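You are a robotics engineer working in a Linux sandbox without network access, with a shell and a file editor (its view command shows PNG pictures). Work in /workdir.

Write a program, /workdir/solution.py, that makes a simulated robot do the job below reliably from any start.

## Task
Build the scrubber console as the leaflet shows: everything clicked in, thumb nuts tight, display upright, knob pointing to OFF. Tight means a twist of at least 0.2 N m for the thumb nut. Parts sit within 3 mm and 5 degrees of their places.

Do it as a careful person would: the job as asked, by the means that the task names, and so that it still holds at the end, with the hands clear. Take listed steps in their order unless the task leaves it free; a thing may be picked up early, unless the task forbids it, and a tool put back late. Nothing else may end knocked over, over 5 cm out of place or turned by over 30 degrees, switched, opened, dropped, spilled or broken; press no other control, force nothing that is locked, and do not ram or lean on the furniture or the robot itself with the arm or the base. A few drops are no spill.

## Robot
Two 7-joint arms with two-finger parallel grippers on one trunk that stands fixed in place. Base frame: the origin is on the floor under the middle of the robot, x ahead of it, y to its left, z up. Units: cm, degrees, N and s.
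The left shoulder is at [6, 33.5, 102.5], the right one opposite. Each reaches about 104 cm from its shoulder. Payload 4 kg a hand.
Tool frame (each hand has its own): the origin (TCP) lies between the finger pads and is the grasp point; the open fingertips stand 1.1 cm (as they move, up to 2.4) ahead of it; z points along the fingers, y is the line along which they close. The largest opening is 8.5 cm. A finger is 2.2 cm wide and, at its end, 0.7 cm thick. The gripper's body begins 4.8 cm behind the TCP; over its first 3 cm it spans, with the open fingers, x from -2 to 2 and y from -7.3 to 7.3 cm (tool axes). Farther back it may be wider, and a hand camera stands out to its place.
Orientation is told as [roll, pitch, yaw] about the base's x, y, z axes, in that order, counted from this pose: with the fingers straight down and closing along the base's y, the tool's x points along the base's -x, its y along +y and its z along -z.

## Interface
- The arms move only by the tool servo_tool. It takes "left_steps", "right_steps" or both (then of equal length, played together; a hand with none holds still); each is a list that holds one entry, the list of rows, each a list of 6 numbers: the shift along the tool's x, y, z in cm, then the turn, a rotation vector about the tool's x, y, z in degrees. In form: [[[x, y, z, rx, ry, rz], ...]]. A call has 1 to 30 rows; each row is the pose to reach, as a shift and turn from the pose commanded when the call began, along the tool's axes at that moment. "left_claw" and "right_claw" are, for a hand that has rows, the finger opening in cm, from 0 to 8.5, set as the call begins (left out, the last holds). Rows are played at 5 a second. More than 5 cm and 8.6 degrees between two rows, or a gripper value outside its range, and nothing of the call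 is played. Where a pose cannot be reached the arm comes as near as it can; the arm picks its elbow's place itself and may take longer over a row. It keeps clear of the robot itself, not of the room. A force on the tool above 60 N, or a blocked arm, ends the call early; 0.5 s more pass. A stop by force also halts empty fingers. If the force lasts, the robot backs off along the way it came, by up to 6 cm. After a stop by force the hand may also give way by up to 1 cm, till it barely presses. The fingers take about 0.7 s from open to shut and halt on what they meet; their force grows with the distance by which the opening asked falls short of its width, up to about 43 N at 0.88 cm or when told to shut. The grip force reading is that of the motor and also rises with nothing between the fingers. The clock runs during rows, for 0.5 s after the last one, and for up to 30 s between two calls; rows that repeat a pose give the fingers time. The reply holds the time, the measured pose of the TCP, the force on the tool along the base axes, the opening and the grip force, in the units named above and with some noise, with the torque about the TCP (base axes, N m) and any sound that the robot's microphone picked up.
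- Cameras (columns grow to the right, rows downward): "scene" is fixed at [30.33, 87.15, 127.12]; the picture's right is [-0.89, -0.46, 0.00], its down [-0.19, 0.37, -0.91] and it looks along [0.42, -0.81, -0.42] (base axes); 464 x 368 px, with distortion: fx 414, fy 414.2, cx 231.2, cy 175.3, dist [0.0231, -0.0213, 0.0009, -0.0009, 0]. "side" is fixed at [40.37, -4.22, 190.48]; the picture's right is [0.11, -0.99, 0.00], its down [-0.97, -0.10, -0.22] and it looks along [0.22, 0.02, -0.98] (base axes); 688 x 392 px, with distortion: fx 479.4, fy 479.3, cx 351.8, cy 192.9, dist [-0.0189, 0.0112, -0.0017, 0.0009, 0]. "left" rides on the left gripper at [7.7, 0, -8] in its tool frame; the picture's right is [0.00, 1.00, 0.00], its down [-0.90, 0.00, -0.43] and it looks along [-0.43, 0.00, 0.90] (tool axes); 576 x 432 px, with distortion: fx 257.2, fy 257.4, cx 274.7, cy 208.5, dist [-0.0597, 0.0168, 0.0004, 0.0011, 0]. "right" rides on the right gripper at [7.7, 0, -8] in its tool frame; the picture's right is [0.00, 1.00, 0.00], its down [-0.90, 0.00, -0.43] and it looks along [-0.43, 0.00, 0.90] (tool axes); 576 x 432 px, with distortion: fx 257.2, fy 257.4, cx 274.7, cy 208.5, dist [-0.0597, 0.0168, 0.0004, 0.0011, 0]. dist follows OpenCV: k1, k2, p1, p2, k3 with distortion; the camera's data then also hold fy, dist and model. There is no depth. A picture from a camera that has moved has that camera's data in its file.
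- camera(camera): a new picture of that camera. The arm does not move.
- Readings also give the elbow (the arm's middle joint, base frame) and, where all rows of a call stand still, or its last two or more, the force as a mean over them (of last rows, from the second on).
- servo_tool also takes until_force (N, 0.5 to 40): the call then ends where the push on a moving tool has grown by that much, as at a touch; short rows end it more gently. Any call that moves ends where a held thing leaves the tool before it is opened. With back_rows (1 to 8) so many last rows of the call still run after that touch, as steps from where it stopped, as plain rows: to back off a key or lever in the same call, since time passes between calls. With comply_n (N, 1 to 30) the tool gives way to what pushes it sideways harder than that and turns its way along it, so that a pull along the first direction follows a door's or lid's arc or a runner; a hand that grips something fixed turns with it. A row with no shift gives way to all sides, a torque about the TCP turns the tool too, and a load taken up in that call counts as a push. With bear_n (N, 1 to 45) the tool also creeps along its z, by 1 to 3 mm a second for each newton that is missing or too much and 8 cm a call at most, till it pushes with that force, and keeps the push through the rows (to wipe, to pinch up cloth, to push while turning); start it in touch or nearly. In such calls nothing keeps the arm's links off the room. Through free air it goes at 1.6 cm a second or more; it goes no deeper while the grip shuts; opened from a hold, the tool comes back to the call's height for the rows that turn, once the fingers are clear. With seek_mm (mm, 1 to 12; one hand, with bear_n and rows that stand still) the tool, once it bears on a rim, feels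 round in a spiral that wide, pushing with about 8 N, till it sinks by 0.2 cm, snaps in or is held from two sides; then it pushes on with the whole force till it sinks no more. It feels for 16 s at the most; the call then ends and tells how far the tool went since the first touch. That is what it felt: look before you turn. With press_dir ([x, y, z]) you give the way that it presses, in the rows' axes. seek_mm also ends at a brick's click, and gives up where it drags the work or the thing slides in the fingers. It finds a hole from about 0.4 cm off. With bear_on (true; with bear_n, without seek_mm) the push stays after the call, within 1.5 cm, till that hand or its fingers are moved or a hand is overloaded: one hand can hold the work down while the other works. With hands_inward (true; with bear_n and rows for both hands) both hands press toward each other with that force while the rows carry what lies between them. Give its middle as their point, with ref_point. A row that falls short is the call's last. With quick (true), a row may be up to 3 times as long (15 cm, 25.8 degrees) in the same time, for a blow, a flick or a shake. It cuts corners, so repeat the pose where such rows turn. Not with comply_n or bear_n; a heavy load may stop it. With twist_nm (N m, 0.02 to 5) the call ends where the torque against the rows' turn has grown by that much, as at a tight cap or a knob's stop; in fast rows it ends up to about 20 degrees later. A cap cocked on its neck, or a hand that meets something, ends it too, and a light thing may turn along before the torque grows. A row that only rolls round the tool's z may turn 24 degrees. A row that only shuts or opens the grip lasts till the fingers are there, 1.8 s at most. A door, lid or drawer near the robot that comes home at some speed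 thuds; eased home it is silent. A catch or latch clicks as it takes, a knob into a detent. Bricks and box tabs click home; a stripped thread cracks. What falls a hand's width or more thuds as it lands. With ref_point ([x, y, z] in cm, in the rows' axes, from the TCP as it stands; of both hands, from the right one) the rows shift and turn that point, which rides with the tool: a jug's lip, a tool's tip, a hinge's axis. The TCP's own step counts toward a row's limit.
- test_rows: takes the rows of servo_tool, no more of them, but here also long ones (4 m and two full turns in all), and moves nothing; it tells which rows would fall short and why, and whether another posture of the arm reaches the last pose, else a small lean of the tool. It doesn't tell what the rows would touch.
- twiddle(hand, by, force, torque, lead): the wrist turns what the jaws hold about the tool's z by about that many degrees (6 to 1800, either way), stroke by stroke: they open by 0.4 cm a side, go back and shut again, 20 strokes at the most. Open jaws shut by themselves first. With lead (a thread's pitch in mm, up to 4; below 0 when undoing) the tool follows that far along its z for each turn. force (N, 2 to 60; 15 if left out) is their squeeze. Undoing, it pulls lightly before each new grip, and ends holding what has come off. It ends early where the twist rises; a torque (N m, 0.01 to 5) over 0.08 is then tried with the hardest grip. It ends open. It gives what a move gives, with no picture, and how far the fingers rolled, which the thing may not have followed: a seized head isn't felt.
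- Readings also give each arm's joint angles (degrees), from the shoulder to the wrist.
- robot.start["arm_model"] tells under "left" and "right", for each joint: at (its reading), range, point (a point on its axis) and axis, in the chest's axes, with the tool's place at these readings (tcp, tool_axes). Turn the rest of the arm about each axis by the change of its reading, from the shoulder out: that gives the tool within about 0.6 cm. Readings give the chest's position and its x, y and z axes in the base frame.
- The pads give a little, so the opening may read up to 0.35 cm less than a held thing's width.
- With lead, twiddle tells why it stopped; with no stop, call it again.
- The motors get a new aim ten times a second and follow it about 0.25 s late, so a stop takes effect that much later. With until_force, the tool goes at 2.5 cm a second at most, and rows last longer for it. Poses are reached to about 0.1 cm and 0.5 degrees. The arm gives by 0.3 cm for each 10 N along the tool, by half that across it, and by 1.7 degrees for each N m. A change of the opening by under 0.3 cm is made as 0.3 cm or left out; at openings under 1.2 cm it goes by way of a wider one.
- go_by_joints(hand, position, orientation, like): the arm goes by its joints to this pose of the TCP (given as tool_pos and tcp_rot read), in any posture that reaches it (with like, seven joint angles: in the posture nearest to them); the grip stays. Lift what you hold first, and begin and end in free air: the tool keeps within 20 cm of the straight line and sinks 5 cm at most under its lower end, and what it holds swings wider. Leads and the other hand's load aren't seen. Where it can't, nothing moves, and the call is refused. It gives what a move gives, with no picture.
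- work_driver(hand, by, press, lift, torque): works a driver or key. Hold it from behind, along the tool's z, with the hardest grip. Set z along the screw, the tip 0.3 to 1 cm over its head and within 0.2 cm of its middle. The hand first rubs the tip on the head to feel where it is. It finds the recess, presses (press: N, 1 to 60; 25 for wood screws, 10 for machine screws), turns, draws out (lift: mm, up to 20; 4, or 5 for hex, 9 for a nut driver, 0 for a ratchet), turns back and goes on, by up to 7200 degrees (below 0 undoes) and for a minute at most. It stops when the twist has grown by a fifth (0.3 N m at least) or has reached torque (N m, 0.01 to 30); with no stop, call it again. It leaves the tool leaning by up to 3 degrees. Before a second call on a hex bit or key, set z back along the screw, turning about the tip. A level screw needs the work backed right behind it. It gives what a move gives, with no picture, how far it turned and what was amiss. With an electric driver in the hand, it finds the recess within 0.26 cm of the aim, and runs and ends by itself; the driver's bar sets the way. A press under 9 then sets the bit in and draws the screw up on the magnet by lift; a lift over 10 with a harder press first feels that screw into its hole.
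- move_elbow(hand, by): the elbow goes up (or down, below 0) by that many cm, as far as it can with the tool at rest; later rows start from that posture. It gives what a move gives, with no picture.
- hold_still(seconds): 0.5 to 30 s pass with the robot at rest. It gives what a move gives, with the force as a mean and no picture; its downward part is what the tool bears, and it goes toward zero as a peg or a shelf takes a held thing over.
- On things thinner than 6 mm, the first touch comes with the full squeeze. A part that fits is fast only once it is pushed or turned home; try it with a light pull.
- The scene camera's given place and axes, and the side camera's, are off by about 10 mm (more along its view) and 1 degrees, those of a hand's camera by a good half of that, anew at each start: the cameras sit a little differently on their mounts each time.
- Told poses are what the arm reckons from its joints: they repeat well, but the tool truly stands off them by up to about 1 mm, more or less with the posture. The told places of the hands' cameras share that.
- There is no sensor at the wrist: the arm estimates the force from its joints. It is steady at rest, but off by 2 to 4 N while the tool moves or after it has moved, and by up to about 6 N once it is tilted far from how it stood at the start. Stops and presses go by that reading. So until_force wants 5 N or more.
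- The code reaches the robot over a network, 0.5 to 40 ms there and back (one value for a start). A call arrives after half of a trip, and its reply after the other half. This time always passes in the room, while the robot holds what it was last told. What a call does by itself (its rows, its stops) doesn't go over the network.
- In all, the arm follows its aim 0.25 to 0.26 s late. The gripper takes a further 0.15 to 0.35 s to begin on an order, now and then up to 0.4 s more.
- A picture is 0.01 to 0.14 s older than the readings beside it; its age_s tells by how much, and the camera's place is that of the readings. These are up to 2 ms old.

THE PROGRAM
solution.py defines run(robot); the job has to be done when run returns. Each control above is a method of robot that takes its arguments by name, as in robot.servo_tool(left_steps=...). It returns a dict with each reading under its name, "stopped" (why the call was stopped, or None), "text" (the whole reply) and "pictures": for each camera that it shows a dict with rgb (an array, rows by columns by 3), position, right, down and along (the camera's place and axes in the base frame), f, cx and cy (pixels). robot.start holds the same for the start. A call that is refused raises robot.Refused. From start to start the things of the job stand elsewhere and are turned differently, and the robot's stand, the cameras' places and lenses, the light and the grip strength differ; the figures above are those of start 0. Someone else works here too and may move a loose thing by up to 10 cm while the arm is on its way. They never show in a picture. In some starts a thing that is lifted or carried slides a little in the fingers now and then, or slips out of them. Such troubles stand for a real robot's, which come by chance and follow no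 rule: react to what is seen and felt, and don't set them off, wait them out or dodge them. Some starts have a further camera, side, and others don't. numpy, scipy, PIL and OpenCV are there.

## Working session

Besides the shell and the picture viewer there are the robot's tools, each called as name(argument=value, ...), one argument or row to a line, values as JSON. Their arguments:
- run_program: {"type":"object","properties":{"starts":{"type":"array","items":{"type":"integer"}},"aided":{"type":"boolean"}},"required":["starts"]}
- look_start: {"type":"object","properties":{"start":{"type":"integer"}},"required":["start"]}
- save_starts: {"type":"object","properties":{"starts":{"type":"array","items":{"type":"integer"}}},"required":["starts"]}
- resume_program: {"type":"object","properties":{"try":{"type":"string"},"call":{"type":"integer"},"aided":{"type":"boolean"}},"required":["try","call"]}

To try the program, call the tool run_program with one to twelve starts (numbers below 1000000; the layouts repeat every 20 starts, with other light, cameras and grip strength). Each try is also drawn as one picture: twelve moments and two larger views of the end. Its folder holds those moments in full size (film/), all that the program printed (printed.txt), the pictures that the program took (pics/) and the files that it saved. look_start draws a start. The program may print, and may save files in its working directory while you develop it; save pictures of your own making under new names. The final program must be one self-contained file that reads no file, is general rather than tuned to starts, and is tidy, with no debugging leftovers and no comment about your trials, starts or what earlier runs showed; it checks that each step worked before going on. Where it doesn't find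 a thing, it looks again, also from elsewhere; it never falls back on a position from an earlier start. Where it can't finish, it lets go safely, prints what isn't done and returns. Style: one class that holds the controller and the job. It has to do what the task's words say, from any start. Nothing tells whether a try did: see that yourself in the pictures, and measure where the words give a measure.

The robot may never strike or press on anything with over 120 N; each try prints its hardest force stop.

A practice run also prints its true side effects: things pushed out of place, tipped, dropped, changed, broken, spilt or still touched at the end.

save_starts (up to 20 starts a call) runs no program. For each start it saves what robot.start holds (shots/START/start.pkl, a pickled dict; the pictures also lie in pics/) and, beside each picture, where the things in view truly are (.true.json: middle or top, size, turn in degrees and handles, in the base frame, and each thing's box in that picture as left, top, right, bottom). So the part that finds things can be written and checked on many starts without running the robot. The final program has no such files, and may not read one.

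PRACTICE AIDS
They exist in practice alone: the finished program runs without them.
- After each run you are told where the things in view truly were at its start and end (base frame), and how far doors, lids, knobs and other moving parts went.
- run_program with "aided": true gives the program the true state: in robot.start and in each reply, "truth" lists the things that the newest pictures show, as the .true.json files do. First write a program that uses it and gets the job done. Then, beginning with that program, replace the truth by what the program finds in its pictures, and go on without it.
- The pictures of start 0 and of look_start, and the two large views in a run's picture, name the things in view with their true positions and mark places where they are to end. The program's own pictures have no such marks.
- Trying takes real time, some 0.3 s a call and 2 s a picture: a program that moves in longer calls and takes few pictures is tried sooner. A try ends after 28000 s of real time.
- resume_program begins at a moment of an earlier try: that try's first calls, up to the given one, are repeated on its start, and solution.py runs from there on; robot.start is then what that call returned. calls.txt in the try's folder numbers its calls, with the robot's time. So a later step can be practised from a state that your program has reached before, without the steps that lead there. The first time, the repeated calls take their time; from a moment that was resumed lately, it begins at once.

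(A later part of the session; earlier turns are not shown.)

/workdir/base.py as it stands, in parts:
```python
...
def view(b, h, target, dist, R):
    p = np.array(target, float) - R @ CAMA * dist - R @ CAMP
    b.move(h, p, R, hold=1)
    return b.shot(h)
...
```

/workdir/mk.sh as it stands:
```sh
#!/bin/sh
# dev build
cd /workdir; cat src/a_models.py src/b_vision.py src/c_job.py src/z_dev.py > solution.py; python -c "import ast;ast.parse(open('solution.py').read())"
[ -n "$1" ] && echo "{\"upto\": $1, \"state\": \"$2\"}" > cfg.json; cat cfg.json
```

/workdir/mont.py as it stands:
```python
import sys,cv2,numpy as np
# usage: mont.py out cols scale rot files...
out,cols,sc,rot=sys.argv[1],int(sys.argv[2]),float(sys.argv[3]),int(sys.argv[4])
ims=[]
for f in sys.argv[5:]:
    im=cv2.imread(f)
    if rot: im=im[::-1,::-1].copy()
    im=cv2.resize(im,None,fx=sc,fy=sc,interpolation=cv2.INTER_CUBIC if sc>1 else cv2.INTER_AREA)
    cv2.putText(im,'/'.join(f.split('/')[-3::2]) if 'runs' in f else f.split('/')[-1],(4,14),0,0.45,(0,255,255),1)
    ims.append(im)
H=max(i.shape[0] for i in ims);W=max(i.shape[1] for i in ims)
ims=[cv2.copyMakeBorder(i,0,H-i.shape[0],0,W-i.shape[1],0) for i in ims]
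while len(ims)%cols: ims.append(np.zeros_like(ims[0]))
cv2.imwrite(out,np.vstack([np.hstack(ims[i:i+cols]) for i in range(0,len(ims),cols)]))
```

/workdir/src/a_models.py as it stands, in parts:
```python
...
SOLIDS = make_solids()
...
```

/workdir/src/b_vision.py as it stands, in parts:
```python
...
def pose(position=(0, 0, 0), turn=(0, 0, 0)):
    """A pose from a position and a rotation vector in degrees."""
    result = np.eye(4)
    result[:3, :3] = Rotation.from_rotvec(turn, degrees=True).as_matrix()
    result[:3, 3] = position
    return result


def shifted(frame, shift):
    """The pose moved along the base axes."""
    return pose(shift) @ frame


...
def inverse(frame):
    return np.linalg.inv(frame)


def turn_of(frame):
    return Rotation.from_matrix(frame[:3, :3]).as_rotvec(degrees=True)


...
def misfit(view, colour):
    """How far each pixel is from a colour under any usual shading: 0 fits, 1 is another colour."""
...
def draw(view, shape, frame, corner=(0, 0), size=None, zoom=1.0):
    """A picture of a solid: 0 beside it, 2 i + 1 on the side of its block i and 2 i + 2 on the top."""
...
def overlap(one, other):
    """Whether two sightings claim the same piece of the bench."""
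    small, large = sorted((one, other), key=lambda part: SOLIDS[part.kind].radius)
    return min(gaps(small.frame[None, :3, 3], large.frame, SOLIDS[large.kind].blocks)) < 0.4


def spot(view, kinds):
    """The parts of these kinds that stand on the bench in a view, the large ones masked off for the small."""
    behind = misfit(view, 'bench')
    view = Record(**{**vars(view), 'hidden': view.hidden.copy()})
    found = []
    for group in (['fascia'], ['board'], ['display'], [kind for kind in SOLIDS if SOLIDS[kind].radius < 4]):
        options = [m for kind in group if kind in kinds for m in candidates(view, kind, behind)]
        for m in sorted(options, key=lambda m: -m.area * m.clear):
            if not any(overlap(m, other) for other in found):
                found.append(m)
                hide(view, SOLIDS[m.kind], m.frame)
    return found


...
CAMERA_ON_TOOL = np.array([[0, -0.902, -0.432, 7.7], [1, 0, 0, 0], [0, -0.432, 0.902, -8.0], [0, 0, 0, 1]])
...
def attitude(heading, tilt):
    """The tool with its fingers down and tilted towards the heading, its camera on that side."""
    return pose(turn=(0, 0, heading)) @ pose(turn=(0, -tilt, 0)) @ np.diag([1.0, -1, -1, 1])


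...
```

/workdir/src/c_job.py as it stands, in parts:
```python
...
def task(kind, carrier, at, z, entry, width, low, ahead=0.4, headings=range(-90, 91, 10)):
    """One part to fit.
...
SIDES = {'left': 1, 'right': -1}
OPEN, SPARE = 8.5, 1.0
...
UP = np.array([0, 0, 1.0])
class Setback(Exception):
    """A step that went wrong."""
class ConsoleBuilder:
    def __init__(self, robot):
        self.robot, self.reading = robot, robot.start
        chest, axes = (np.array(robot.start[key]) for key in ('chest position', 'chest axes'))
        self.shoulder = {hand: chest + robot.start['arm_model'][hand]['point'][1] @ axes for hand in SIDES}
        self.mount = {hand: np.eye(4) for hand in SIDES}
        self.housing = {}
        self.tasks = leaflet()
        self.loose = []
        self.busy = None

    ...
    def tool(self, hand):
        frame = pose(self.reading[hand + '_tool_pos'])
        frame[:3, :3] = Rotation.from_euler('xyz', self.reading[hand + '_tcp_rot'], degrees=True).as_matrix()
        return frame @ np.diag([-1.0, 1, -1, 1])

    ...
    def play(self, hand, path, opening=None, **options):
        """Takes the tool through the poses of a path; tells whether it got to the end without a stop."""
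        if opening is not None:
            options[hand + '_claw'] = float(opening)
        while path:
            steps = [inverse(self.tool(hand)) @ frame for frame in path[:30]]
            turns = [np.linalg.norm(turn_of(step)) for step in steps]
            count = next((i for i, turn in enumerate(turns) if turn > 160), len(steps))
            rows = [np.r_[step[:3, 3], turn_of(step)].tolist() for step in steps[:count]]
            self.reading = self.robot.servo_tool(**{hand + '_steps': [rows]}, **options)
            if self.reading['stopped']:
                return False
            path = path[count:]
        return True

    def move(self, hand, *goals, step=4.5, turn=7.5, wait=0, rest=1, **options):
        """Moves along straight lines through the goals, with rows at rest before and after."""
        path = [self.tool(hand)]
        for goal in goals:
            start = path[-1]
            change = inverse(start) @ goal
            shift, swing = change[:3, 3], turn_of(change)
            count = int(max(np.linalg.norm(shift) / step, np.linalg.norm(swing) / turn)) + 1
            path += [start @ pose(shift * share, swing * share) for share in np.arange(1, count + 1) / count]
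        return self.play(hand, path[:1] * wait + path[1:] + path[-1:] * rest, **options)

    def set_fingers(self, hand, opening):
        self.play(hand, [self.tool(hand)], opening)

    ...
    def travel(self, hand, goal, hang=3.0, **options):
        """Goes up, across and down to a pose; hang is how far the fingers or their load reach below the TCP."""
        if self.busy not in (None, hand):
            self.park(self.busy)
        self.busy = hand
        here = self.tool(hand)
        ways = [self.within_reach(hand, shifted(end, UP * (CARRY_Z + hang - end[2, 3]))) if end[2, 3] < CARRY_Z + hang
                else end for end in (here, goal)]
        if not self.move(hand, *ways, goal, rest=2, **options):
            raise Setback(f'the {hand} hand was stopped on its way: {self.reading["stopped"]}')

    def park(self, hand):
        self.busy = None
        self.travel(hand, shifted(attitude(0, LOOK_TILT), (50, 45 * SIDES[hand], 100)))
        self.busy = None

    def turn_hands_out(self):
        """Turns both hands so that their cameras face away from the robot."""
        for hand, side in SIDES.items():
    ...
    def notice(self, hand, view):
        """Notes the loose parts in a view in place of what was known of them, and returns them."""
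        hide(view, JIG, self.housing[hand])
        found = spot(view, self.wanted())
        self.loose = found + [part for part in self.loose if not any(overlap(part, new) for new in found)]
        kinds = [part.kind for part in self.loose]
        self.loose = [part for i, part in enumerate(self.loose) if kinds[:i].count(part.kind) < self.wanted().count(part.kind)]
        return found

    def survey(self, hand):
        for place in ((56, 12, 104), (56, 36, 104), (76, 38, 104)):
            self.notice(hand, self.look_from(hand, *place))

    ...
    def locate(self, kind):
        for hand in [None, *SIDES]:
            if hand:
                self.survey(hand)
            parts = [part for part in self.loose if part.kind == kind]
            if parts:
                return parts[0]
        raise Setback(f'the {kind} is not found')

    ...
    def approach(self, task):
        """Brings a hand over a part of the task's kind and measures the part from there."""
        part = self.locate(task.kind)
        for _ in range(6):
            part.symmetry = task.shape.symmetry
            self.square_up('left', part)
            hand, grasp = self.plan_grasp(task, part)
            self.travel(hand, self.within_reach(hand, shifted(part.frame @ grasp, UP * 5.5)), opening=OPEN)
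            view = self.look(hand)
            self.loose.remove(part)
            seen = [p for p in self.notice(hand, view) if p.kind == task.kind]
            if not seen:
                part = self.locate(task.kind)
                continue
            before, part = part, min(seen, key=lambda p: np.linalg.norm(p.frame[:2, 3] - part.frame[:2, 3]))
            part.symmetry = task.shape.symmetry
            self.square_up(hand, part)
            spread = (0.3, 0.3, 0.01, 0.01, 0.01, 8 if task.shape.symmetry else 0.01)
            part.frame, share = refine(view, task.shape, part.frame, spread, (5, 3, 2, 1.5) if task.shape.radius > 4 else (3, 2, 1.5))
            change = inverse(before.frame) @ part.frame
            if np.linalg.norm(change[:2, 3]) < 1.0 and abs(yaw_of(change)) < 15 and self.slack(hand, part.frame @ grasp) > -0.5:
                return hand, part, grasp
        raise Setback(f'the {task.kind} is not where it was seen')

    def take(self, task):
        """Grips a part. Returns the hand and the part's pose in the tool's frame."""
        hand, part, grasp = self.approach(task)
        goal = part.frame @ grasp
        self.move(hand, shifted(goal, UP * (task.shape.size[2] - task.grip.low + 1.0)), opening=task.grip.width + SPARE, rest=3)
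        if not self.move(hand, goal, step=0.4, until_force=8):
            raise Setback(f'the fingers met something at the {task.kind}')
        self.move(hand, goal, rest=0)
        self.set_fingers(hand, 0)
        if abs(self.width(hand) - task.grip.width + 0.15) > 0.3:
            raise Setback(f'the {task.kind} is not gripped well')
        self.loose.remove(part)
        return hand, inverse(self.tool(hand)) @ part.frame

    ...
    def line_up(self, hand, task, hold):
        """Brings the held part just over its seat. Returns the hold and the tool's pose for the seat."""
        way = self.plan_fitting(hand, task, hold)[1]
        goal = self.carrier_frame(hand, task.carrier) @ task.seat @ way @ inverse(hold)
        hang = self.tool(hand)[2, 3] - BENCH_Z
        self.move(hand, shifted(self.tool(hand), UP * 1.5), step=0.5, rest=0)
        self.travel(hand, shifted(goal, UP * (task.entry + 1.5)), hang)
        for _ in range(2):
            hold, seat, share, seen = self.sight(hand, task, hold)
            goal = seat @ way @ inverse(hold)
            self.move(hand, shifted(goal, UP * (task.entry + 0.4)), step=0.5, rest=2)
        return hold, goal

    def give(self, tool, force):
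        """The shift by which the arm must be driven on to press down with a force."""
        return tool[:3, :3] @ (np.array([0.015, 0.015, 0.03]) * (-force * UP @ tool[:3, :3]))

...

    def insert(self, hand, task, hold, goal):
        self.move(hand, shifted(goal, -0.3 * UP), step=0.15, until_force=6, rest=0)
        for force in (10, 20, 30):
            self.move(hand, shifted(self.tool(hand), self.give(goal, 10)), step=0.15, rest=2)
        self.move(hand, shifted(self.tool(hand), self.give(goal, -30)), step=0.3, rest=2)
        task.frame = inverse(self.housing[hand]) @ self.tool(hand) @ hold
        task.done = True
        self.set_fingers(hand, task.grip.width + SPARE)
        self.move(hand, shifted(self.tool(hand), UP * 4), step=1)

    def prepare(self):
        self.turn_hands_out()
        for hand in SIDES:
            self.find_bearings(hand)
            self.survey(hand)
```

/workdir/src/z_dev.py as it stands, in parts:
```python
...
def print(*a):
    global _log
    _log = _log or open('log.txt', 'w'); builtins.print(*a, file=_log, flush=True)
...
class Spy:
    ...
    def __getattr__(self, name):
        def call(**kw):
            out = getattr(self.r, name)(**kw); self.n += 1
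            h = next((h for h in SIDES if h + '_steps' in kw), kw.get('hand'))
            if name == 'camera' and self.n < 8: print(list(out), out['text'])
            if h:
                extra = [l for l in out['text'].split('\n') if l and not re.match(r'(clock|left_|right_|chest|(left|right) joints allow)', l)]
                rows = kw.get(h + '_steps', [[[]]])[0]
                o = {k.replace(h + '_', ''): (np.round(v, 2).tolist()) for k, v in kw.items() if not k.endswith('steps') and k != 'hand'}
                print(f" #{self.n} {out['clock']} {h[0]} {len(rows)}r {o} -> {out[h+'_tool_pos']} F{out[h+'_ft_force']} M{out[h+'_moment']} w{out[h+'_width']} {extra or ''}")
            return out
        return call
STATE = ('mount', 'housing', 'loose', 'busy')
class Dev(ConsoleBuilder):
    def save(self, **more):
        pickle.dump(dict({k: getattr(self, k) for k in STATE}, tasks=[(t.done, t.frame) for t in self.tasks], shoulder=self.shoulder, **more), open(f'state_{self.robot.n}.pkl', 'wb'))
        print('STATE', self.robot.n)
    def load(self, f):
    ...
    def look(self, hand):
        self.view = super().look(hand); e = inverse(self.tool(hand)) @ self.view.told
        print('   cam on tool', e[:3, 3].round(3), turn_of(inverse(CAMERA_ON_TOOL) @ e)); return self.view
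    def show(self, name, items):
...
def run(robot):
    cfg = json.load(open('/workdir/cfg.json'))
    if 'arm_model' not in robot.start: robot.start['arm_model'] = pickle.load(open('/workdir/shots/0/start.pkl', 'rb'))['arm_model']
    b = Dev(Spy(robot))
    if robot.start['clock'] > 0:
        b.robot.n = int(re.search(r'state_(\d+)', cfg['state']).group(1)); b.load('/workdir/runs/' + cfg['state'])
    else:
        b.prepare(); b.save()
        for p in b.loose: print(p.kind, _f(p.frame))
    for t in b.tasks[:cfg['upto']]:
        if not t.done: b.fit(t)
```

run_program(
  starts=[0],
)

```text
start 0: the program crashed; ended at 79 s after 39 calls; force stops 0; side effects: wj co board is still touched; picture: runs/010_start0/film.png
truly, at the start (base frame, cm): relay board middle [84.4, -31.6, 75.2], turned -108.0 degrees; console fascia middle [77.4, 34.1, 75.0], turned -108.0 degrees; plug-in relay middle [58.2, 11.8, 75.3], turned -110.0 degrees; plug-in relay middle [62.4, 19.4, 75.3], turned -74.0 degrees; cartridge fuse middle [61.6, 34.6, 75.2], turned -82.0 degrees; cartridge fuse middle [56.6, 32.0, 75.2], turned -100.0 degrees; cartridge fuse middle [56.9, 23.7, 75.2], turned -105.0 degrees; thumb nut middle [67.5, -18.5, 74.7], turned -119.0 degrees; thumb nut middle [54.8, -24.8, 74.7], turned -101.0 degrees; push button middle [60.7, -29.9, 75.2], turned -128.0 degrees; push button middle [61.4, -23.1, 75.2], turned -99.0 degrees; push button middle [71.8, -38.3, 75.2], turned -51.0 degrees; signal lens middle [62.5, -16.1, 75.3], turned -98.0 degrees; signal lens middle [53.9, -7.2, 75.3], turned -64.0 degrees; stop button middle [70.8, -29.5, 76.0], turned -82.0 degrees; hour display middle [57.0, 1.8, 75.0], turned -76.0 degrees
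truly, at the end (base frame, cm): relay board middle [84.1, -39.1, 75.2], turned -111.0 degrees; console fascia middle [77.4, 34.1, 75.0], turned -108.0 degrees; plug-in relay middle [58.2, 11.8, 75.3], turned -110.0 degrees; plug-in relay middle [62.4, 19.4, 75.3], turned -74.0 degrees; cartridge fuse middle [61.6, 34.6, 75.2], turned -82.0 degrees; cartridge fuse middle [56.6, 32.0, 75.2], turned -100.0 degrees; cartridge fuse middle [56.9, 23.7, 75.2], turned -105.0 degrees; thumb nut middle [67.5, -18.5, 74.7], turned -119.0 degrees; thumb nut middle [54.8, -24.8, 74.7], turned -101.0 degrees; push button middle [60.7, -29.9, 75.2], turned -128.0 degrees; push button middle [61.4, -23.1, 75.2], turned -99.0 degrees; push button middle [71.8, -38.3, 75.2], turned -51.0 degrees; signal lens middle [62.5, -16.1, 75.3], turned -98.0 degrees; signal lens middle [53.9, -7.2, 75.3], turned -64.0 degrees; stop button middle [70.8, -29.5, 76.0], turned -82.0 degrees; hour display middle [57.0, 1.8, 75.0], turned -76.0 degrees
Traceback (most recent call last):
  File "solution.py", line 955, in run
    if not t.done: b.fit(t)
                   ~~~~~^^^
  File "solution.py", line 944, in fit
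    super().fit(task); self.save()
    ~~~~~~~~~~~^^^^^^
  File "solution.py", line 862, in fit
    hand, hold = self.take(task)
                 ~~~~~~~~~^^^^^^
  File "solution.py", line 827, in take
    raise Setback(f'the {task.kind} is not gripped well')
<run_path>.Setback: the board is not gripped well
```

```bash
cd /workdir && cut -c1-230 runs/010_start0/log.txt; ls runs/010_start0/pics | tail -8
```

```text
 #1 6.0 l 27r {} -> [49.98, 40.04, 101.96] F[-0.1, -0.6, 0.2] M[0.06, -0.02, 0.04] w8.51 
 #2 7.3 l 4r {} -> [50.03, 39.96, 101.99] F[-1.1, 0.5, 0.8] M[-0.08, -0.04, 0.11] w8.51 
 #3 12.9 r 25r {} -> [50.07, -39.98, 102.0] F[0.7, -0.5, 2.0] M[0.11, 0.06, 0.05] w8.51 
 #4 14.2 r 4r {} -> [49.97, -40.01, 102.03] F[0.0, -1.4, 1.7] M[0.16, -0.02, -0.05] w8.51 
 #5 17.7 l 15r {'claw': 8.5} -> [69.63, -0.54, 89.44] F[-0.3, 0.3, 0.3] M[-0.14, 0.16, 0.06] w8.51 
['stopped', 'text', 'taken', 'pictures'] taken
   cam on tool [ 7.66  0.   -7.96] [ 0.14 -0.05  0.1 ]
 #7 21.6 l 15r {'claw': 8.5} -> [74.8, 6.33, 85.42] F[-1.4, 0.2, 0.2] M[-0.03, -0.18, 0.23] w8.51 
   cam on tool [ 7.69 -0.   -7.98] [ 0.08 -0.09  0.04]
 #9 24.9 l 12r {'claw': 8.5} -> [66.17, 2.91, 92.92] F[-0.1, 0.9, -0.2] M[0.02, 0.13, 0.11] w8.51 
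   cam on tool [ 7.65  0.02 -7.99] [ 0.11 -0.15  0.05]
 #11 27.7 l 9r {'claw': 8.5} -> [72.71, 8.48, 89.58] F[-2.2, -0.4, 0.8] M[0.01, -0.18, 0.09] w8.51 
   cam on tool [ 7.66  0.02 -7.95] [ 0.06 -0.18  0.04]
 #13 31.0 l 9r {'claw': 8.5} -> [52.45, 11.93, 93.5] F[0.4, 0.7, 1.1] M[-0.01, 0.14, 0.01] w8.51 
   cam on tool [ 7.68 -0.01 -7.96] [ 0.14 -0.07  0.09]
 #15 35.1 l 10r {'claw': 8.5} -> [52.57, 36.04, 93.4] F[-0.6, -1.8, -1.6] M[0.26, -0.2, 0.23] w8.51 
   cam on tool [ 7.66 -0.04 -7.98] [ 0.15 -0.13  0.09]
 #17 39.0 l 9r {'claw': 8.5} -> [72.5, 37.96, 93.38] F[-0.1, 0.0, 0.5] M[-0.02, 0.11, 0.11] w8.51 
   cam on tool [ 7.67 -0.02 -7.99] [ 0.12 -0.12  0.05]
 #19 43.1 l 10r {} -> [50.01, 45.01, 100.01] F[0.2, -0.7, 1.3] M[0.16, 0.01, 0.25] w8.51 
 #20 46.6 r 15r {'claw': 8.5} -> [69.6, 0.56, 89.58] F[0.9, -2.8, 0.4] M[0.49, 0.07, 0.21] w8.51 
   cam on tool [ 7.71 -0.08 -8.  ] [ 0.12 -0.11  0.02]
 #22 50.5 r 15r {'claw': 8.5} -> [74.77, -6.23, 85.43] F[1.2, -0.3, -0.8] M[0.02, 0.13, -0.13] w8.51 
   cam on tool [ 7.75 -0.01 -8.01] [0.25 0.05 0.08]
 #24 53.8 r 12r {'claw': 8.5} -> [66.21, -2.98, 92.93] F[0.0, -1.3, 0.8] M[0.13, -0.12, 0.01] w8.51 
   cam on tool [ 7.72 -0.05 -7.97] [ 0.19 -0.06  0.1 ]
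 #26 56.7 r 9r {'claw': 8.5} -> [72.67, -8.5, 89.56] F[1.6, -2.4, 2.4] M[0.26, 0.2, 0.07] w8.51 
   cam on tool [ 7.73 -0.03 -8.  ] [ 0.17 -0.1   0.09]
 #28 59.8 r 9r {'claw': 8.5} -> [52.47, -11.97, 93.52] F[0.3, -2.2, 0.6] M[0.26, -0.11, 0.11] w8.51 
   cam on tool [ 7.71 -0.05 -8.01] [ 0.22 -0.06  0.06]
 #30 63.9 r 10r {'claw': 8.5} -> [52.58, -36.01, 93.54] F[0.0, -2.7, -1.4] M[0.32, -0.24, 0.12] w8.51 
   cam on tool [ 7.72 -0.04 -7.99] [ 0.19 -0.07  0.05]
 #32 67.6 r 9r {'claw': 8.5} -> [72.48, -37.98, 93.37] F[-0.7, -1.7, 2.2] M[0.16, -0.14, 0.04] w8.51 
   cam on tool [ 7.69 -0.06 -8.  ] [ 0.18 -0.08  0.05]
STATE 33
board [ 84.4  -31.47  74.  ] yaw -108.0 lean 0.0
stop button [ 70.85 -29.41  74.  ] yaw 0.0 lean 0.0
white button [ 71.86 -38.1   74.  ] yaw 0.0 lean 0.0
knob [ 58.73 -48.43  74.  ] yaw -48.2 lean 0.0
green button [ 60.76 -29.81  74.  ] yaw 0.0 lean 0.0
blue button [ 61.49 -22.93  74.  ] yaw 0.0 lean 0.0
purple lens [53.99 -7.02 74.  ] yaw 0.0 lean 0.0
nut [ 67.6  -18.39  74.  ] yaw 0.0 lean 0.0
nut [ 54.96 -24.61  74.  ] yaw 0.0 lean 0.0
orange lens [ 62.65 -15.95  74.  ] yaw 0.0 lean 0.0
display [57.05  1.94 74.  ] yaw -78.0 lean 0.0
relay [58.29 11.84 74.  ] yaw 72.0 lean 0.0
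fascia [77.47 34.23 74.  ] yaw -108.0 lean 0.0
relay [62.36 19.52 74.  ] yaw 108.0 lean 0.0
yellow fuse [56.89 23.65 74.  ] yaw 72.0 lean 0.0
red fuse [56.59 32.01 74.  ] yaw 84.0 lean 0.0
===== board
plan board [ 84.4  -31.47  74.  ] yaw -108.0 lean 0.0 right head -18 tilt 20 room 9.00 0.1s
 #34 71.5 r 8r {'claw': 8.5} -> [83.95, -31.33, 83.16] F[-0.6, -2.7, 2.5] M[0.35, -0.08, 0.29] w8.51 
   cam on tool [ 7.69 -0.07 -7.99] [ 0.11 -0.11  0.01]
 #36 74.5 r 4r {'claw': 4.42} -> [83.96, -31.42, 80.06] F[1.0, -2.9, 0.3] M[0.31, 0.02, 0.0] w4.42 
 #37 76.6 r 8r {'until_force': 8} -> [84.03, -31.35, 77.56] F[-0.1, -2.4, 0.4] M[0.34, -0.15, 0.15] w4.42 
 #38 77.3 r 1r {} -> [83.96, -31.51, 77.64] F[1.3, -3.3, 0.7] M[0.41, 0.1, 0.16] w4.42 
 #39 78.8 r 1r {'claw': 0.0} -> [84.01, -31.41, 77.86] F[-1.0, -2.8, 4.8] M[0.33, -0.18, 0.17] w0.0 
037_right.json
037_right.png
040_right.json
040_right.png
042_right.json
042_right.png
045_right.json
045_right.png
```

```bash
cd /workdir && python - <<'EOF'
s=open('src/z_dev.py').read()
s=s.replace("    for t in b.tasks[:cfg['upto']]:","    if cfg['upto'] < 0: return exec(open('/workdir/exp.py').read(), dict(globals(), b=b, robot=b.robot))\n    for t in b.tasks[:cfg['upto']]:")
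open('src/z_dev.py','w').write(s)
EOF
cat > exp.py <<'EOF'
h='right'
def rows(*r, **k): b.reading = robot.servo_tool(right_steps=[[list(map(float,x)) for x in r]], **k); print('     rot', b.reading['right_tcp_rot'])
Z=[0]*6
def cam():
    p=robot.camera(camera=h)['pictures'][h]; print('    cam', np.array(p['position']).tolist(), p['age_s'])
b.travel(h, shifted(attitude(0,20),(76,-4,90)))
cam(); cam()
for i in range(4): rows(Z)
cam()
b.reading=robot.hold_still(seconds=2); print(b.reading['right_tool_pos'])
for d in ([0,.05,0],[0,.05,0],[0,.05,0],[0,-.05,0],[0,-.05,0],[0,-.05,0],[.05,0,0],[.05,0,0],[-.05,0,0],[-.05,0,0],[0,1,0],[0,0,0],[0,-1,0],[0,0,0],[0,0,1],[0,0,0],[0,0,-1],[0,0,0]):
    print(d); rows(d+[0,0,0])
EOF
./mk.sh -1 010_start0/state_33.pkl; python mont.py v/m.png 3 1 0 $(ls runs/010_start0/pics/*_left.png | sed -n 6,8p)
```

```text
{"upto": -1, "state": "010_start0/state_33.pkl"}
```

resume_program(
  try="010_start0",
  call=32,
)

```text
start 0: the program ran to its end; ended at 89 s after 27 calls; force stops 0; side effects: none; picture: runs/011_start0/film.png
truly, at the start (base frame, cm): relay board middle [84.4, -31.6, 75.2], turned -108.0 degrees; console fascia middle [77.4, 34.1, 75.0], turned -108.0 degrees; plug-in relay middle [58.2, 11.8, 75.3], turned -110.0 degrees; plug-in relay middle [62.4, 19.4, 75.3], turned -74.0 degrees; cartridge fuse middle [61.6, 34.6, 75.2], turned -82.0 degrees; cartridge fuse middle [56.6, 32.0, 75.2], turned -100.0 degrees; cartridge fuse middle [56.9, 23.7, 75.2], turned -105.0 degrees; thumb nut middle [67.5, -18.5, 74.7], turned -119.0 degrees; thumb nut middle [54.8, -24.8, 74.7], turned -101.0 degrees; push button middle [60.7, -29.9, 75.2], turned -128.0 degrees; push button middle [61.4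, -23.1, 75.2], turned -99.0 degrees; push button middle [71.8, -38.3, 75.2], turned -51.0 degrees; signal lens middle [62.5, -16.1, 75.3], turned -98.0 degrees; signal lens middle [53.9, -7.2, 75.3], turned -64.0 degrees; stop button middle [70.8, -29.5, 76.0], turned -82.0 degrees; hour display middle [57.0, 1.8, 75.0], turned -76.0 degrees
truly, at the end (base frame, cm): relay board middle [84.4, -31.6, 75.2], turned -108.0 degrees; console fascia middle [77.4, 34.1, 75.0], turned -108.0 degrees; plug-in relay middle [58.2, 11.8, 75.3], turned -110.0 degrees; plug-in relay middle [62.4, 19.4, 75.3], turned -74.0 degrees; cartridge fuse middle [61.6, 34.6, 75.2], turned -82.0 degrees; cartridge fuse middle [56.6, 32.0, 75.2], turned -100.0 degrees; cartridge fuse middle [56.9, 23.7, 75.2], turned -105.0 degrees; thumb nut middle [67.5, -18.5, 74.7], turned -119.0 degrees; thumb nut middle [54.8, -24.8, 74.7], turned -101.0 degrees; push button middle [60.7, -29.9, 75.2], turned -128.0 degrees; push button middle [61.4, -23.1, 75.2], turned -99.0 degrees; push button middle [71.8, -38.3, 75.2], turned -51.0 degrees; signal lens middle [62.5, -16.1, 75.3], turned -98.0 degrees; signal lens middle [53.9, -7.2, 75.3], turned -64.0 degrees; stop button middle [70.8, -29.5, 76.0], turned -82.0 degrees; hour display middle [57.0, 1.8, 75.0], turned -76.0 degrees
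```

View /workdir/v/m.png

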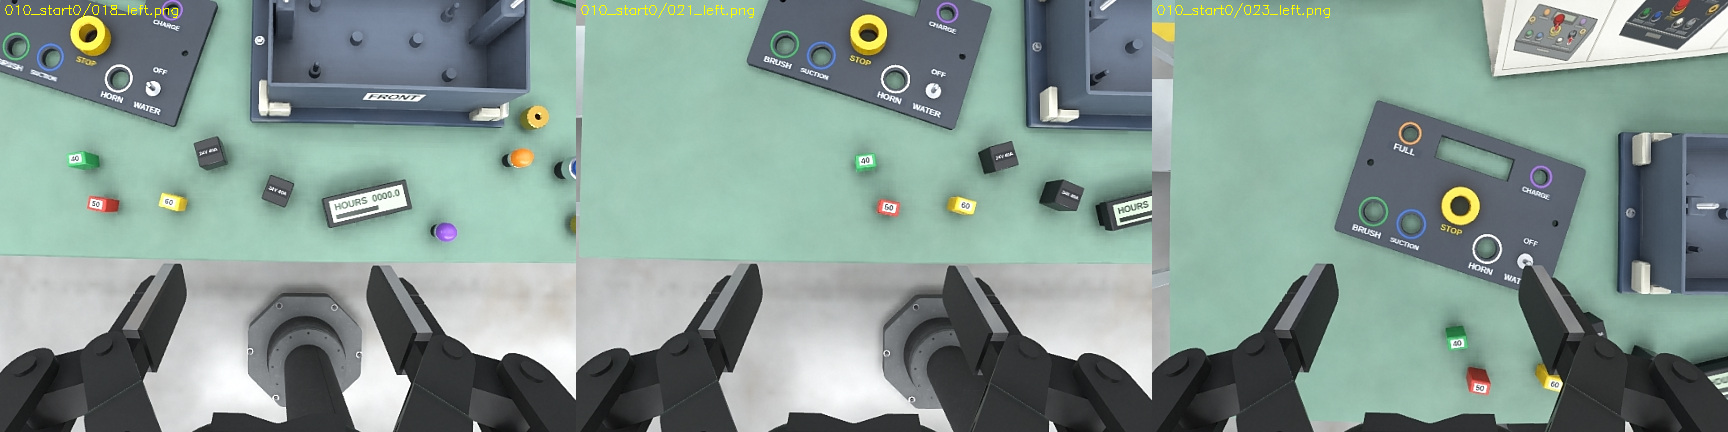

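```bash
cd /workdir && cut -c1-130 runs/011_start0/log.txt
```

```text
 #34 70.5 r 12r {} -> [75.94, -4.0, 89.95] F[-0.6, -3.3, -1.6] M[0.46, -0.24, 0.12] w8.51 
    cam [80.43, -3.9, 100.13] 0.031
    cam [80.43, -3.9, 100.13] 0.047
 #37 71.3 r 1r {} -> [75.94, -4.01, 89.98] F[-0.6, -3.3, -1.5] M[0.46, -0.23, 0.12] w8.51 
     rot [0.2, 20.0, -179.8]
 #38 72.0 r 1r {} -> [75.94, -4.01, 89.96] F[-0.7, -3.3, -1.6] M[0.46, -0.26, 0.11] w8.51 
     rot [0.2, 20.0, -179.8]
 #39 72.8 r 1r {} -> [75.94, -4.01, 89.96] F[-0.7, -3.3, -1.6] M[0.46, -0.26, 0.11] w8.51 
     rot [0.2, 20.0, -179.8]
 #40 73.5 r 1r {} -> [75.94, -4.02, 89.96] F[-0.6, -3.3, -1.5] M[0.46, -0.24, 0.12] w8.51 
     rot [0.2, 20.0, -179.8]
    cam [80.43, -3.91, 100.14] 0.047
[75.94, -4.01, 89.96]
[0, 0.05, 0]
 #43 76.8 r 1r {} -> [75.94, -4.01, 89.96] F[-0.8, -3.2, -1.4] M[0.45, -0.26, 0.11] w8.51 
     rot [0.2, 20.0, -179.8]
[0, 0.05, 0]
 #44 77.5 r 1r {} -> [75.96, -4.12, 89.95] F[0.4, -3.4, 0.2] M[0.44, -0.01, 0.14] w8.51 
     rot [0.2, 20.0, -179.8]
[0, 0.05, 0]
 #45 78.2 r 1r {} -> [75.95, -4.11, 89.95] F[0.4, -3.4, 0.2] M[0.43, -0.01, 0.13] w8.51 
     rot [0.2, 20.0, -179.7]
[0, -0.05, 0]
 #46 78.9 r 1r {} -> [75.95, -4.11, 89.95] F[0.5, -3.5, 0.1] M[0.45, -0.01, 0.14] w8.51 
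     rot [0.2, 20.0, -179.8]
[0, -0.05, 0]
 #47 79.6 r 1r {} -> [75.95, -4.12, 89.95] F[0.4, -3.4, 0.1] M[0.44, -0.02, 0.14] w8.51 
     rot [0.2, 20.0, -179.8]
[0, -0.05, 0]
 #48 80.4 r 1r {} -> [76.01, -3.97, 89.95] F[0.4, -2.3, 0.8] M[0.31, 0.02, 0.13] w8.51 
     rot [0.2, 20.0, -179.7]
[0.05, 0, 0]
 #49 81.1 r 1r {} -> [76.01, -3.98, 89.97] F[0.5, -2.4, 0.8] M[0.32, 0.02, 0.14] w8.51 
     rot [0.2, 20.0, -179.8]
[0.05, 0, 0]
 #50 81.8 r 1r {} -> [76.02, -3.98, 89.98] F[0.4, -2.3, 0.8] M[0.31, 0.01, 0.12] w8.51 
     rot [0.2, 20.0, -179.8]
[-0.05, 0, 0]
 #51 82.5 r 1r {} -> [76.02, -3.98, 89.97] F[0.5, -2.4, 0.9] M[0.34, 0.03, 0.14] w8.51 
     rot [0.2, 20.0, -179.8]
[-0.05, 0, 0]
 #52 83.2 r 1r {} -> [76.02, -3.98, 89.97] F[0.5, -2.3, 0.9] M[0.3, 0.03, 0.12] w8.51 
     rot [0.2, 20.0, -179.8]
[0, 1, 0]
 #53 84.1 r 1r {} -> [75.96, -4.97, 89.99] F[1.6, -2.6, -0.7] M[0.27, 0.07, 0.15] w8.51 
     rot [0.2, 20.0, -179.8]
[0, 0, 0]
 #54 84.8 r 1r {} -> [75.97, -4.97, 89.95] F[1.7, -2.6, -0.7] M[0.28, 0.08, 0.15] w8.51 
     rot [0.2, 20.0, -179.8]
[0, -1, 0]
 #55 85.6 r 1r {} -> [75.99, -4.09, 89.96] F[-0.2, -3.9, 1.3] M[0.51, -0.06, 0.16] w8.51 
     rot [0.3, 20.0, -179.8]
[0, 0, 0]
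 #56 86.3 r 1r {} -> [75.94, -4.02, 90.0] F[0.3, -2.5, 1.9] M[0.38, 0.03, 0.11] w8.51 
     rot [0.2, 20.0, -179.8]
[0, 0, 1]
 #57 87.0 r 1r {} -> [76.29, -3.98, 89.04] F[-0.2, -2.9, 1.1] M[0.4, -0.06, 0.11] w8.51 
     rot [0.2, 20.0, -179.8]
[0, 0, 0]
 #58 87.7 r 1r {} -> [76.28, -3.98, 89.03] F[-0.3, -3.0, 0.7] M[0.41, -0.07, 0.12] w8.51 
     rot [0.2, 20.0, -179.8]
[0, 0, -1]
 #59 88.5 r 1r {} -> [76.01, -4.01, 89.96] F[0.6, -2.1, 0.4] M[0.31, 0.04, 0.14] w8.51 
     rot [0.2, 20.0, -179.7]
[0, 0, 0]
 #60 89.2 r 1r {} -> [76.02, -4.02, 89.94] F[0.3, -1.9, -0.4] M[0.3, -0.03, 0.1] w8.51 
     rot [0.2, 20.0, -179.8]
```

```bash
cd /workdir && python - <<'EOF'
s=open('src/c_job.py').read()
s=s.replace("""            steps = [inverse(self.tool(hand)) @ frame for frame in path[:30]]""","""            steps = [inverse(self.aim[hand]) @ frame for frame in path[:30]]""")
s=s.replace("""            if self.reading['stopped']:
                return False
""","""            if self.reading['stopped']:
                self.aim[hand] = self.tool(hand)
                return False
            self.aim[hand] = path[count - 1]
""")
s=s.replace("        path = [self.tool(hand)]\n","        path = [self.aim[hand]]\n")
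s=s.replace("self.play(hand, [self.tool(hand)], opening)","self.play(hand, [self.aim[hand]], opening)")
s=s.replace("        self.housing = {}\n","        self.aim = {hand: self.tool(hand) for hand in SIDES}\n        self.housing = {}\n")
s=s.replace("""        here = self.tool(hand)
""","""        here = self.aim[hand]
""")
s=s.replace("""            raise Setback(f'the {hand} hand was stopped on its way: {self.reading["stopped"]}')
""","""            raise Setback(f'the {hand} hand was stopped on its way: {self.reading["stopped"]}')
        self.settle(hand)

    def settle(self, hand):
        \"\"\"In free air, mends the reckoning of the commanded pose; the joints' friction hides small errors.\"\"\"
        error = inverse(self.aim[hand]) @ self.tool(hand)
        share = 0.3 if np.linalg.norm(error[:3, 3]) < 0.15 else 1.0
        self.aim[hand] = self.aim[hand] @ pose(share * error[:3, 3], share * turn_of(error))
""")
a=s.index("        self.loose = found + [part"); b=s.index("    def survey")
s=s[:a]+'''        self.loose = found + [part for part in self.loose
                              if not any(overlap(part, new) for new in found) and not vacant(view, part)]
        return found

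'''+s[b:]
s=s.replace("                return parts[0]\n","                return max(parts, key=lambda part: part.fit * part.clear * part.seen)\n")
s=s.replace("""        for force in (10, 20, 30):
            self.move(hand, shifted(self.tool(hand), self.give(goal, 10)), step=0.15, rest=2)
        self.move(hand, shifted(self.tool(hand), self.give(goal, -30)), step=0.3, rest=2)
""","""        self.move(hand, self.aim[hand], rest=2)
        for force in (10, 20, 30):
            self.move(hand, shifted(self.aim[hand], self.give(goal, 10)), step=0.15, rest=2)
        self.move(hand, shifted(self.aim[hand], self.give(goal, -30)), step=0.3, rest=2)
""")
s=s.replace("""        self.move(hand, goal, rest=0)
        self.set_fingers(hand, 0)""","""        self.set_fingers(hand, 0)""")
s=s.replace("""        hand, hold = self.take(task)
        hold, goal =""","""        try:
            hand, hold = self.take(task)
        except Setback as e:
            print(e)
            self.set_fingers(self.busy, task.grip.width + SPARE)
            hand, hold = self.take(task)
        hold, goal =""")
s=s.replace("self.move(hand, shifted(self.tool(hand), UP * 1.5), step=0.5, rest=0)","self.move(hand, shifted(self.aim[hand], UP * 1.5), step=0.5, rest=0)")
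s=s.replace("self.move(hand, shifted(self.tool(hand), UP * 4), step=1)","self.move(hand, shifted(self.aim[hand], UP * 4), step=1)")
open('src/c_job.py','w').write(s)
s=open('src/b_vision.py').read()
s=s.replace('''def spot(view''','''def vacant(view, part):
    """Whether a view shows bare bench where a part was seen before."""
    body = (draw(view, SOLIDS[part.kind], part.frame) > 0) & (view.hidden == 0)
    return body.sum() > 150 and misfit(view, 'bench')[body].mean() < 0.35


def spot(view''')
open('src/b_vision.py','w').write(s)
s=open('src/z_dev.py').read()
s=s.replace("""; e = inverse(self.tool(hand)) @ self.view.told
        print('   cam on tool', e[:3, 3].round(3), turn_of(inverse(CAMERA_ON_TOOL) @ e)); return self.view""","; return self.view")
s=s.replace("            if name == 'camera' and self.n < 8: print(list(out), out['text'])\n","")
s=s.replace("STATE = ('mount',","STATE = ('aim', 'mount',")
s=s.replace("print('STATE', self.robot.n)","print('STATE', self.robot.n)")
s=s.replace("        b.prepare(); b.save()\n","        b.prepare(); b.save()\n")
s=s.replace("    def save(self, **more):\n","    def save(self, **more):\n        if self.robot.last == 'camera': self.set_fingers(self.busy, 8.5)\n")
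s=s.replace("self.n += 1\n","self.n += 1; self.last = name\n")
open('src/z_dev.py','w').write(s)
EOF
./mk.sh 4
```

```text
{"upto": 4, "state": ""}
```

run_program(
  starts=[0],
)

```text
start 0: the program crashed; ended at 80 s after 41 calls; force stops 0; side effects: none; picture: runs/012_start0/film.png
truly, at the start (base frame, cm): relay board middle [84.4, -31.6, 75.2], turned -108.0 degrees; console fascia middle [77.4, 34.1, 75.0], turned -108.0 degrees; plug-in relay middle [58.2, 11.8, 75.3], turned -110.0 degrees; plug-in relay middle [62.4, 19.4, 75.3], turned -74.0 degrees; cartridge fuse middle [61.6, 34.6, 75.2], turned -82.0 degrees; cartridge fuse middle [56.6, 32.0, 75.2], turned -100.0 degrees; cartridge fuse middle [56.9, 23.7, 75.2], turned -105.0 degrees; thumb nut middle [67.5, -18.5, 74.7], turned -119.0 degrees; thumb nut middle [54.8, -24.8, 74.7], turned -101.0 degrees; push button middle [60.7, -29.9, 75.2], turned -128.0 degrees; push button middle [61.4, -23.1, 75.2], turned -99.0 degrees; push button middle [71.8, -38.3, 75.2], turned -51.0 degrees; signal lens middle [62.5, -16.1, 75.3], turned -98.0 degrees; signal lens middle [53.9, -7.2, 75.3], turned -64.0 degrees; stop button middle [70.8, -29.5, 76.0], turned -82.0 degrees; hour display middle [57.0, 1.8, 75.0], turned -76.0 degrees
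truly, at the end (base frame, cm): relay board middle [84.2, -31.4, 75.2], turned -108.0 degrees; console fascia middle [77.4, 34.1, 75.0], turned -108.0 degrees; plug-in relay middle [58.2, 11.8, 75.3], turned -110.0 degrees; plug-in relay middle [62.4, 19.4, 75.3], turned -74.0 degrees; cartridge fuse middle [61.6, 34.6, 75.2], turned -82.0 degrees; cartridge fuse middle [56.6, 32.0, 75.2], turned -100.0 degrees; cartridge fuse middle [56.9, 23.7, 75.2], turned -105.0 degrees; thumb nut middle [67.5, -18.5, 74.7], turned -119.0 degrees; thumb nut middle [54.8, -24.8, 74.7], turned -101.0 degrees; push button middle [60.7, -29.9, 75.2], turned -128.0 degrees; push button middle [61.4, -23.1, 75.2], turned -99.0 degrees; push button middle [71.8, -38.3, 75.2], turned -51.0 degrees; signal lens middle [62.5, -16.1, 75.3], turned -98.0 degrees; signal lens middle [53.9, -7.2, 75.3], turned -64.0 degrees; stop button middle [70.8, -29.5, 76.0], turned -82.0 degrees; hour display middle [57.0, 1.8, 75.0], turned -76.0 degrees
Traceback (most recent call last):
  File "solution.py", line 975, in run
    if not t.done: b.fit(t)
                   ~~~~~^^^
  File "solution.py", line 963, in fit
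    super().fit(task); self.save()
    ~~~~~~~~~~~^^^^^^
  File "solution.py", line 882, in fit
    hold, goal = self.line_up(hand, task, hold)
                 ~~~~~~~~~~~~^^^^^^^^^^^^^^^^^^
  File "solution.py", line 864, in line_up
    self.travel(hand, shifted(goal, UP * (task.entry + 1.5)), hang)
    ~~~~~~~~~~~^^^^^^^^^^^^^^^^^^^^^^^^^^^^^^^^^^^^^^^^^^^^^^^^^^^^
  File "solution.py", line 661, in travel
    raise Setback(f'the {hand} hand was stopped on its way: {self.reading["stopped"]}')
<run_path>.Setback: the right hand was stopped on its way: stopped in row 4 (right hand): the held thing left the tool; the commanded pose is now the measured one
```

```bash
cd /workdir && sed -n '/=====/,$p' runs/012_start0/log.txt | cut -c1-260; ls runs/012_start0/film; python mont.py v/m.png 3 1 0 $(ls runs/012_start0/pics/*_right.png | tail -1) $(ls runs/012_start0/film/* | tail -2)
```

```text
===== board
plan board [ 84.47 -31.33  74.  ] yaw -108.0 lean 0.0 right head -18 tilt 20 room 9.00 0.1s
 #35 70.9 r 8r {'claw': 8.5} -> [84.04, -31.12, 83.19] F[0.7, -4.1, -1.4] M[0.55, -0.09, 0.19] w8.51 
 #37 73.4 r 4r {'claw': 4.42} -> [84.04, -31.49, 80.14] F[1.0, -3.1, 0.9] M[0.42, 0.06, 0.19] w4.42 
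 #38 75.5 r 8r {'until_force': 8} -> [84.02, -31.45, 77.61] F[1.0, -2.1, -0.5] M[0.27, -0.01, 0.17] w4.42 
 #39 77.3 r 1r {'claw': 0.0} -> [84.02, -31.45, 77.65] F[-1.4, -0.6, 3.7] M[-0.49, 0.03, -0.06] w3.39 
 #40 78.7 r 4r {} -> [84.02, -31.46, 79.09] F[1.8, -1.5, -2.1] M[0.21, 0.09, -0.01] w3.39 
 #41 79.8 r 15r {} -> [83.18, -27.87, 88.18] F[0.1, -0.1, -1.3] M[0.06, -0.21, 0.0] w2.37 ['stopped in row 4 (right hand): the held thing left the tool; the commanded pose is now the measured one']
00_0s.png
01_6s.png
02_13s.png
03_22s.png
04_28s.png
05_35s.png
06_49s.png
07_56s.png
08_62s.png
09_69s.png
10_76s.png
11_80s.png
```

View /workdir/v/m.png

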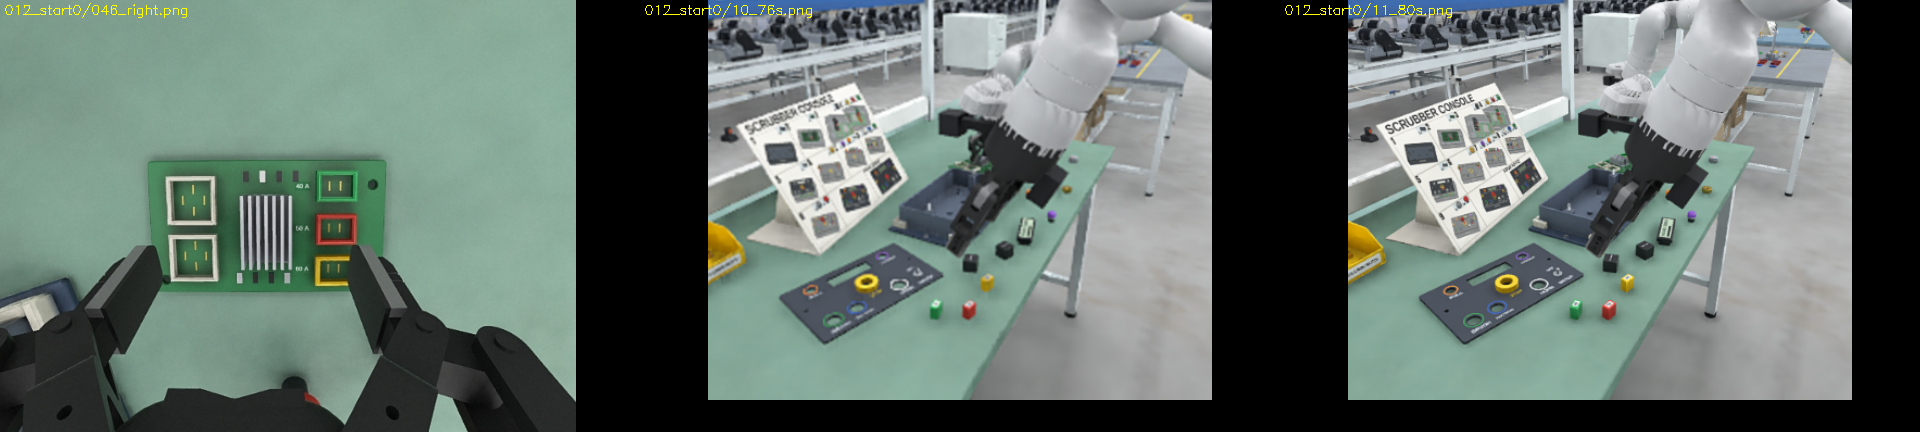

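```bash
cd /workdir && python - <<'EOF'
s=open('src/c_job.py').read()
a=s.index("        try:\n            hand, hold = self.take(task)"); b=s.index("    def insert(")
s=s[:a]+'''        for _ in range(5):
            try:
                hand, hold = self.take(task)
                hold, goal = self.line_up(hand, task, hold)
                return self.insert(hand, task, hold, goal)
            except Setback as e:
                print(e)
                self.set_fingers(self.busy, task.grip.width + SPARE)

'''+s[b:]
s=s.replace("        self.loose.remove(part)\n        return hand, inverse","        return hand, inverse")
s=s.replace("        task.done = True\n","        task.done = True\n        self.loose.remove(task.part)\n")
s=s.replace("        goal = part.frame @ grasp\n","        goal, task.part = part.frame @ grasp, part\n")
s=s.replace("self.loose.remove(part)","self.forget(part)").replace("self.loose.remove(task.part)","self.forget(task.part)")
s=s.replace("    def survey(","""    def forget(self, part):
        self.loose = [other for other in self.loose if other is not part]

    def survey(""")
open('src/c_job.py','w').write(s)
EOF
./mk.sh 4 012_start0/state_34.pkl; ls runs/012_start0
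```

```text
{"upto": 4, "state": "012_start0/state_34.pkl"}
calls.txt
film
film.png
log.txt
pics
printed.txt
solution.py
state_34.pkl
```

resume_program(
  try="012_start0",
  call=34,
)

```text
start 0: the program ran to its end; ended at 199 s after 85 calls; force stops 0; side effects: none; picture: runs/013_start0/film.png
truly, at the start (base frame, cm): relay board middle [84.4, -31.6, 75.2], turned -108.0 degrees; console fascia middle [77.4, 34.1, 75.0], turned -108.0 degrees; plug-in relay middle [58.2, 11.8, 75.3], turned -110.0 degrees; plug-in relay middle [62.4, 19.4, 75.3], turned -74.0 degrees; cartridge fuse middle [61.6, 34.6, 75.2], turned -82.0 degrees; cartridge fuse middle [56.6, 32.0, 75.2], turned -100.0 degrees; cartridge fuse middle [56.9, 23.7, 75.2], turned -105.0 degrees; thumb nut middle [67.5, -18.5, 74.7], turned -119.0 degrees; thumb nut middle [54.8, -24.8, 74.7], turned -101.0 degrees; push button middle [60.7, -29.9, 75.2], turned -128.0 degrees; push button middle [61.4, -23.1, 75.2], turned -99.0 degrees; push button middle [71.8, -38.3, 75.2], turned -51.0 degrees; signal lens middle [62.5, -16.1, 75.3], turned -98.0 degrees; signal lens middle [53.9, -7.2, 75.3], turned -64.0 degrees; stop button middle [70.8, -29.5, 76.0], turned -82.0 degrees; hour display middle [57.0, 1.8, 75.0], turned -76.0 degrees
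truly, at the end (base frame, cm): relay board middle [76.0, 0.0, 77.1], turned -90.0 degrees; console fascia middle [77.4, 34.1, 75.0], turned -108.0 degrees; plug-in relay middle [73.9, 5.4, 78.5], turned -90.0 degrees; plug-in relay middle [78.1, 5.4, 78.5], turned -90.0 degrees; cartridge fuse middle [61.6, 34.6, 75.2], turned -82.0 degrees; cartridge fuse middle [56.6, 32.0, 75.2], turned -100.0 degrees; cartridge fuse middle [72.9, -5.0, 78.4], turned -90.0 degrees; thumb nut middle [67.5, -18.5, 74.7], turned -119.0 degrees; thumb nut middle [54.8, -24.8, 74.7], turned -101.0 degrees; push button middle [60.7, -29.9, 75.2], turned -128.0 degrees; push button middle [61.4, -23.1, 75.2], turned -99.0 degrees; push button middle [71.8, -38.3, 75.2], turned -51.0 degrees; signal lens middle [62.5, -16.1, 75.3], turned -98.0 degrees; signal lens middle [53.9, -7.2, 75.3], turned -64.0 degrees; stop button middle [70.8, -29.5, 76.0], turned -82.0 degrees; hour display middle [57.0, 1.8, 75.0], turned -76.0 degrees
```

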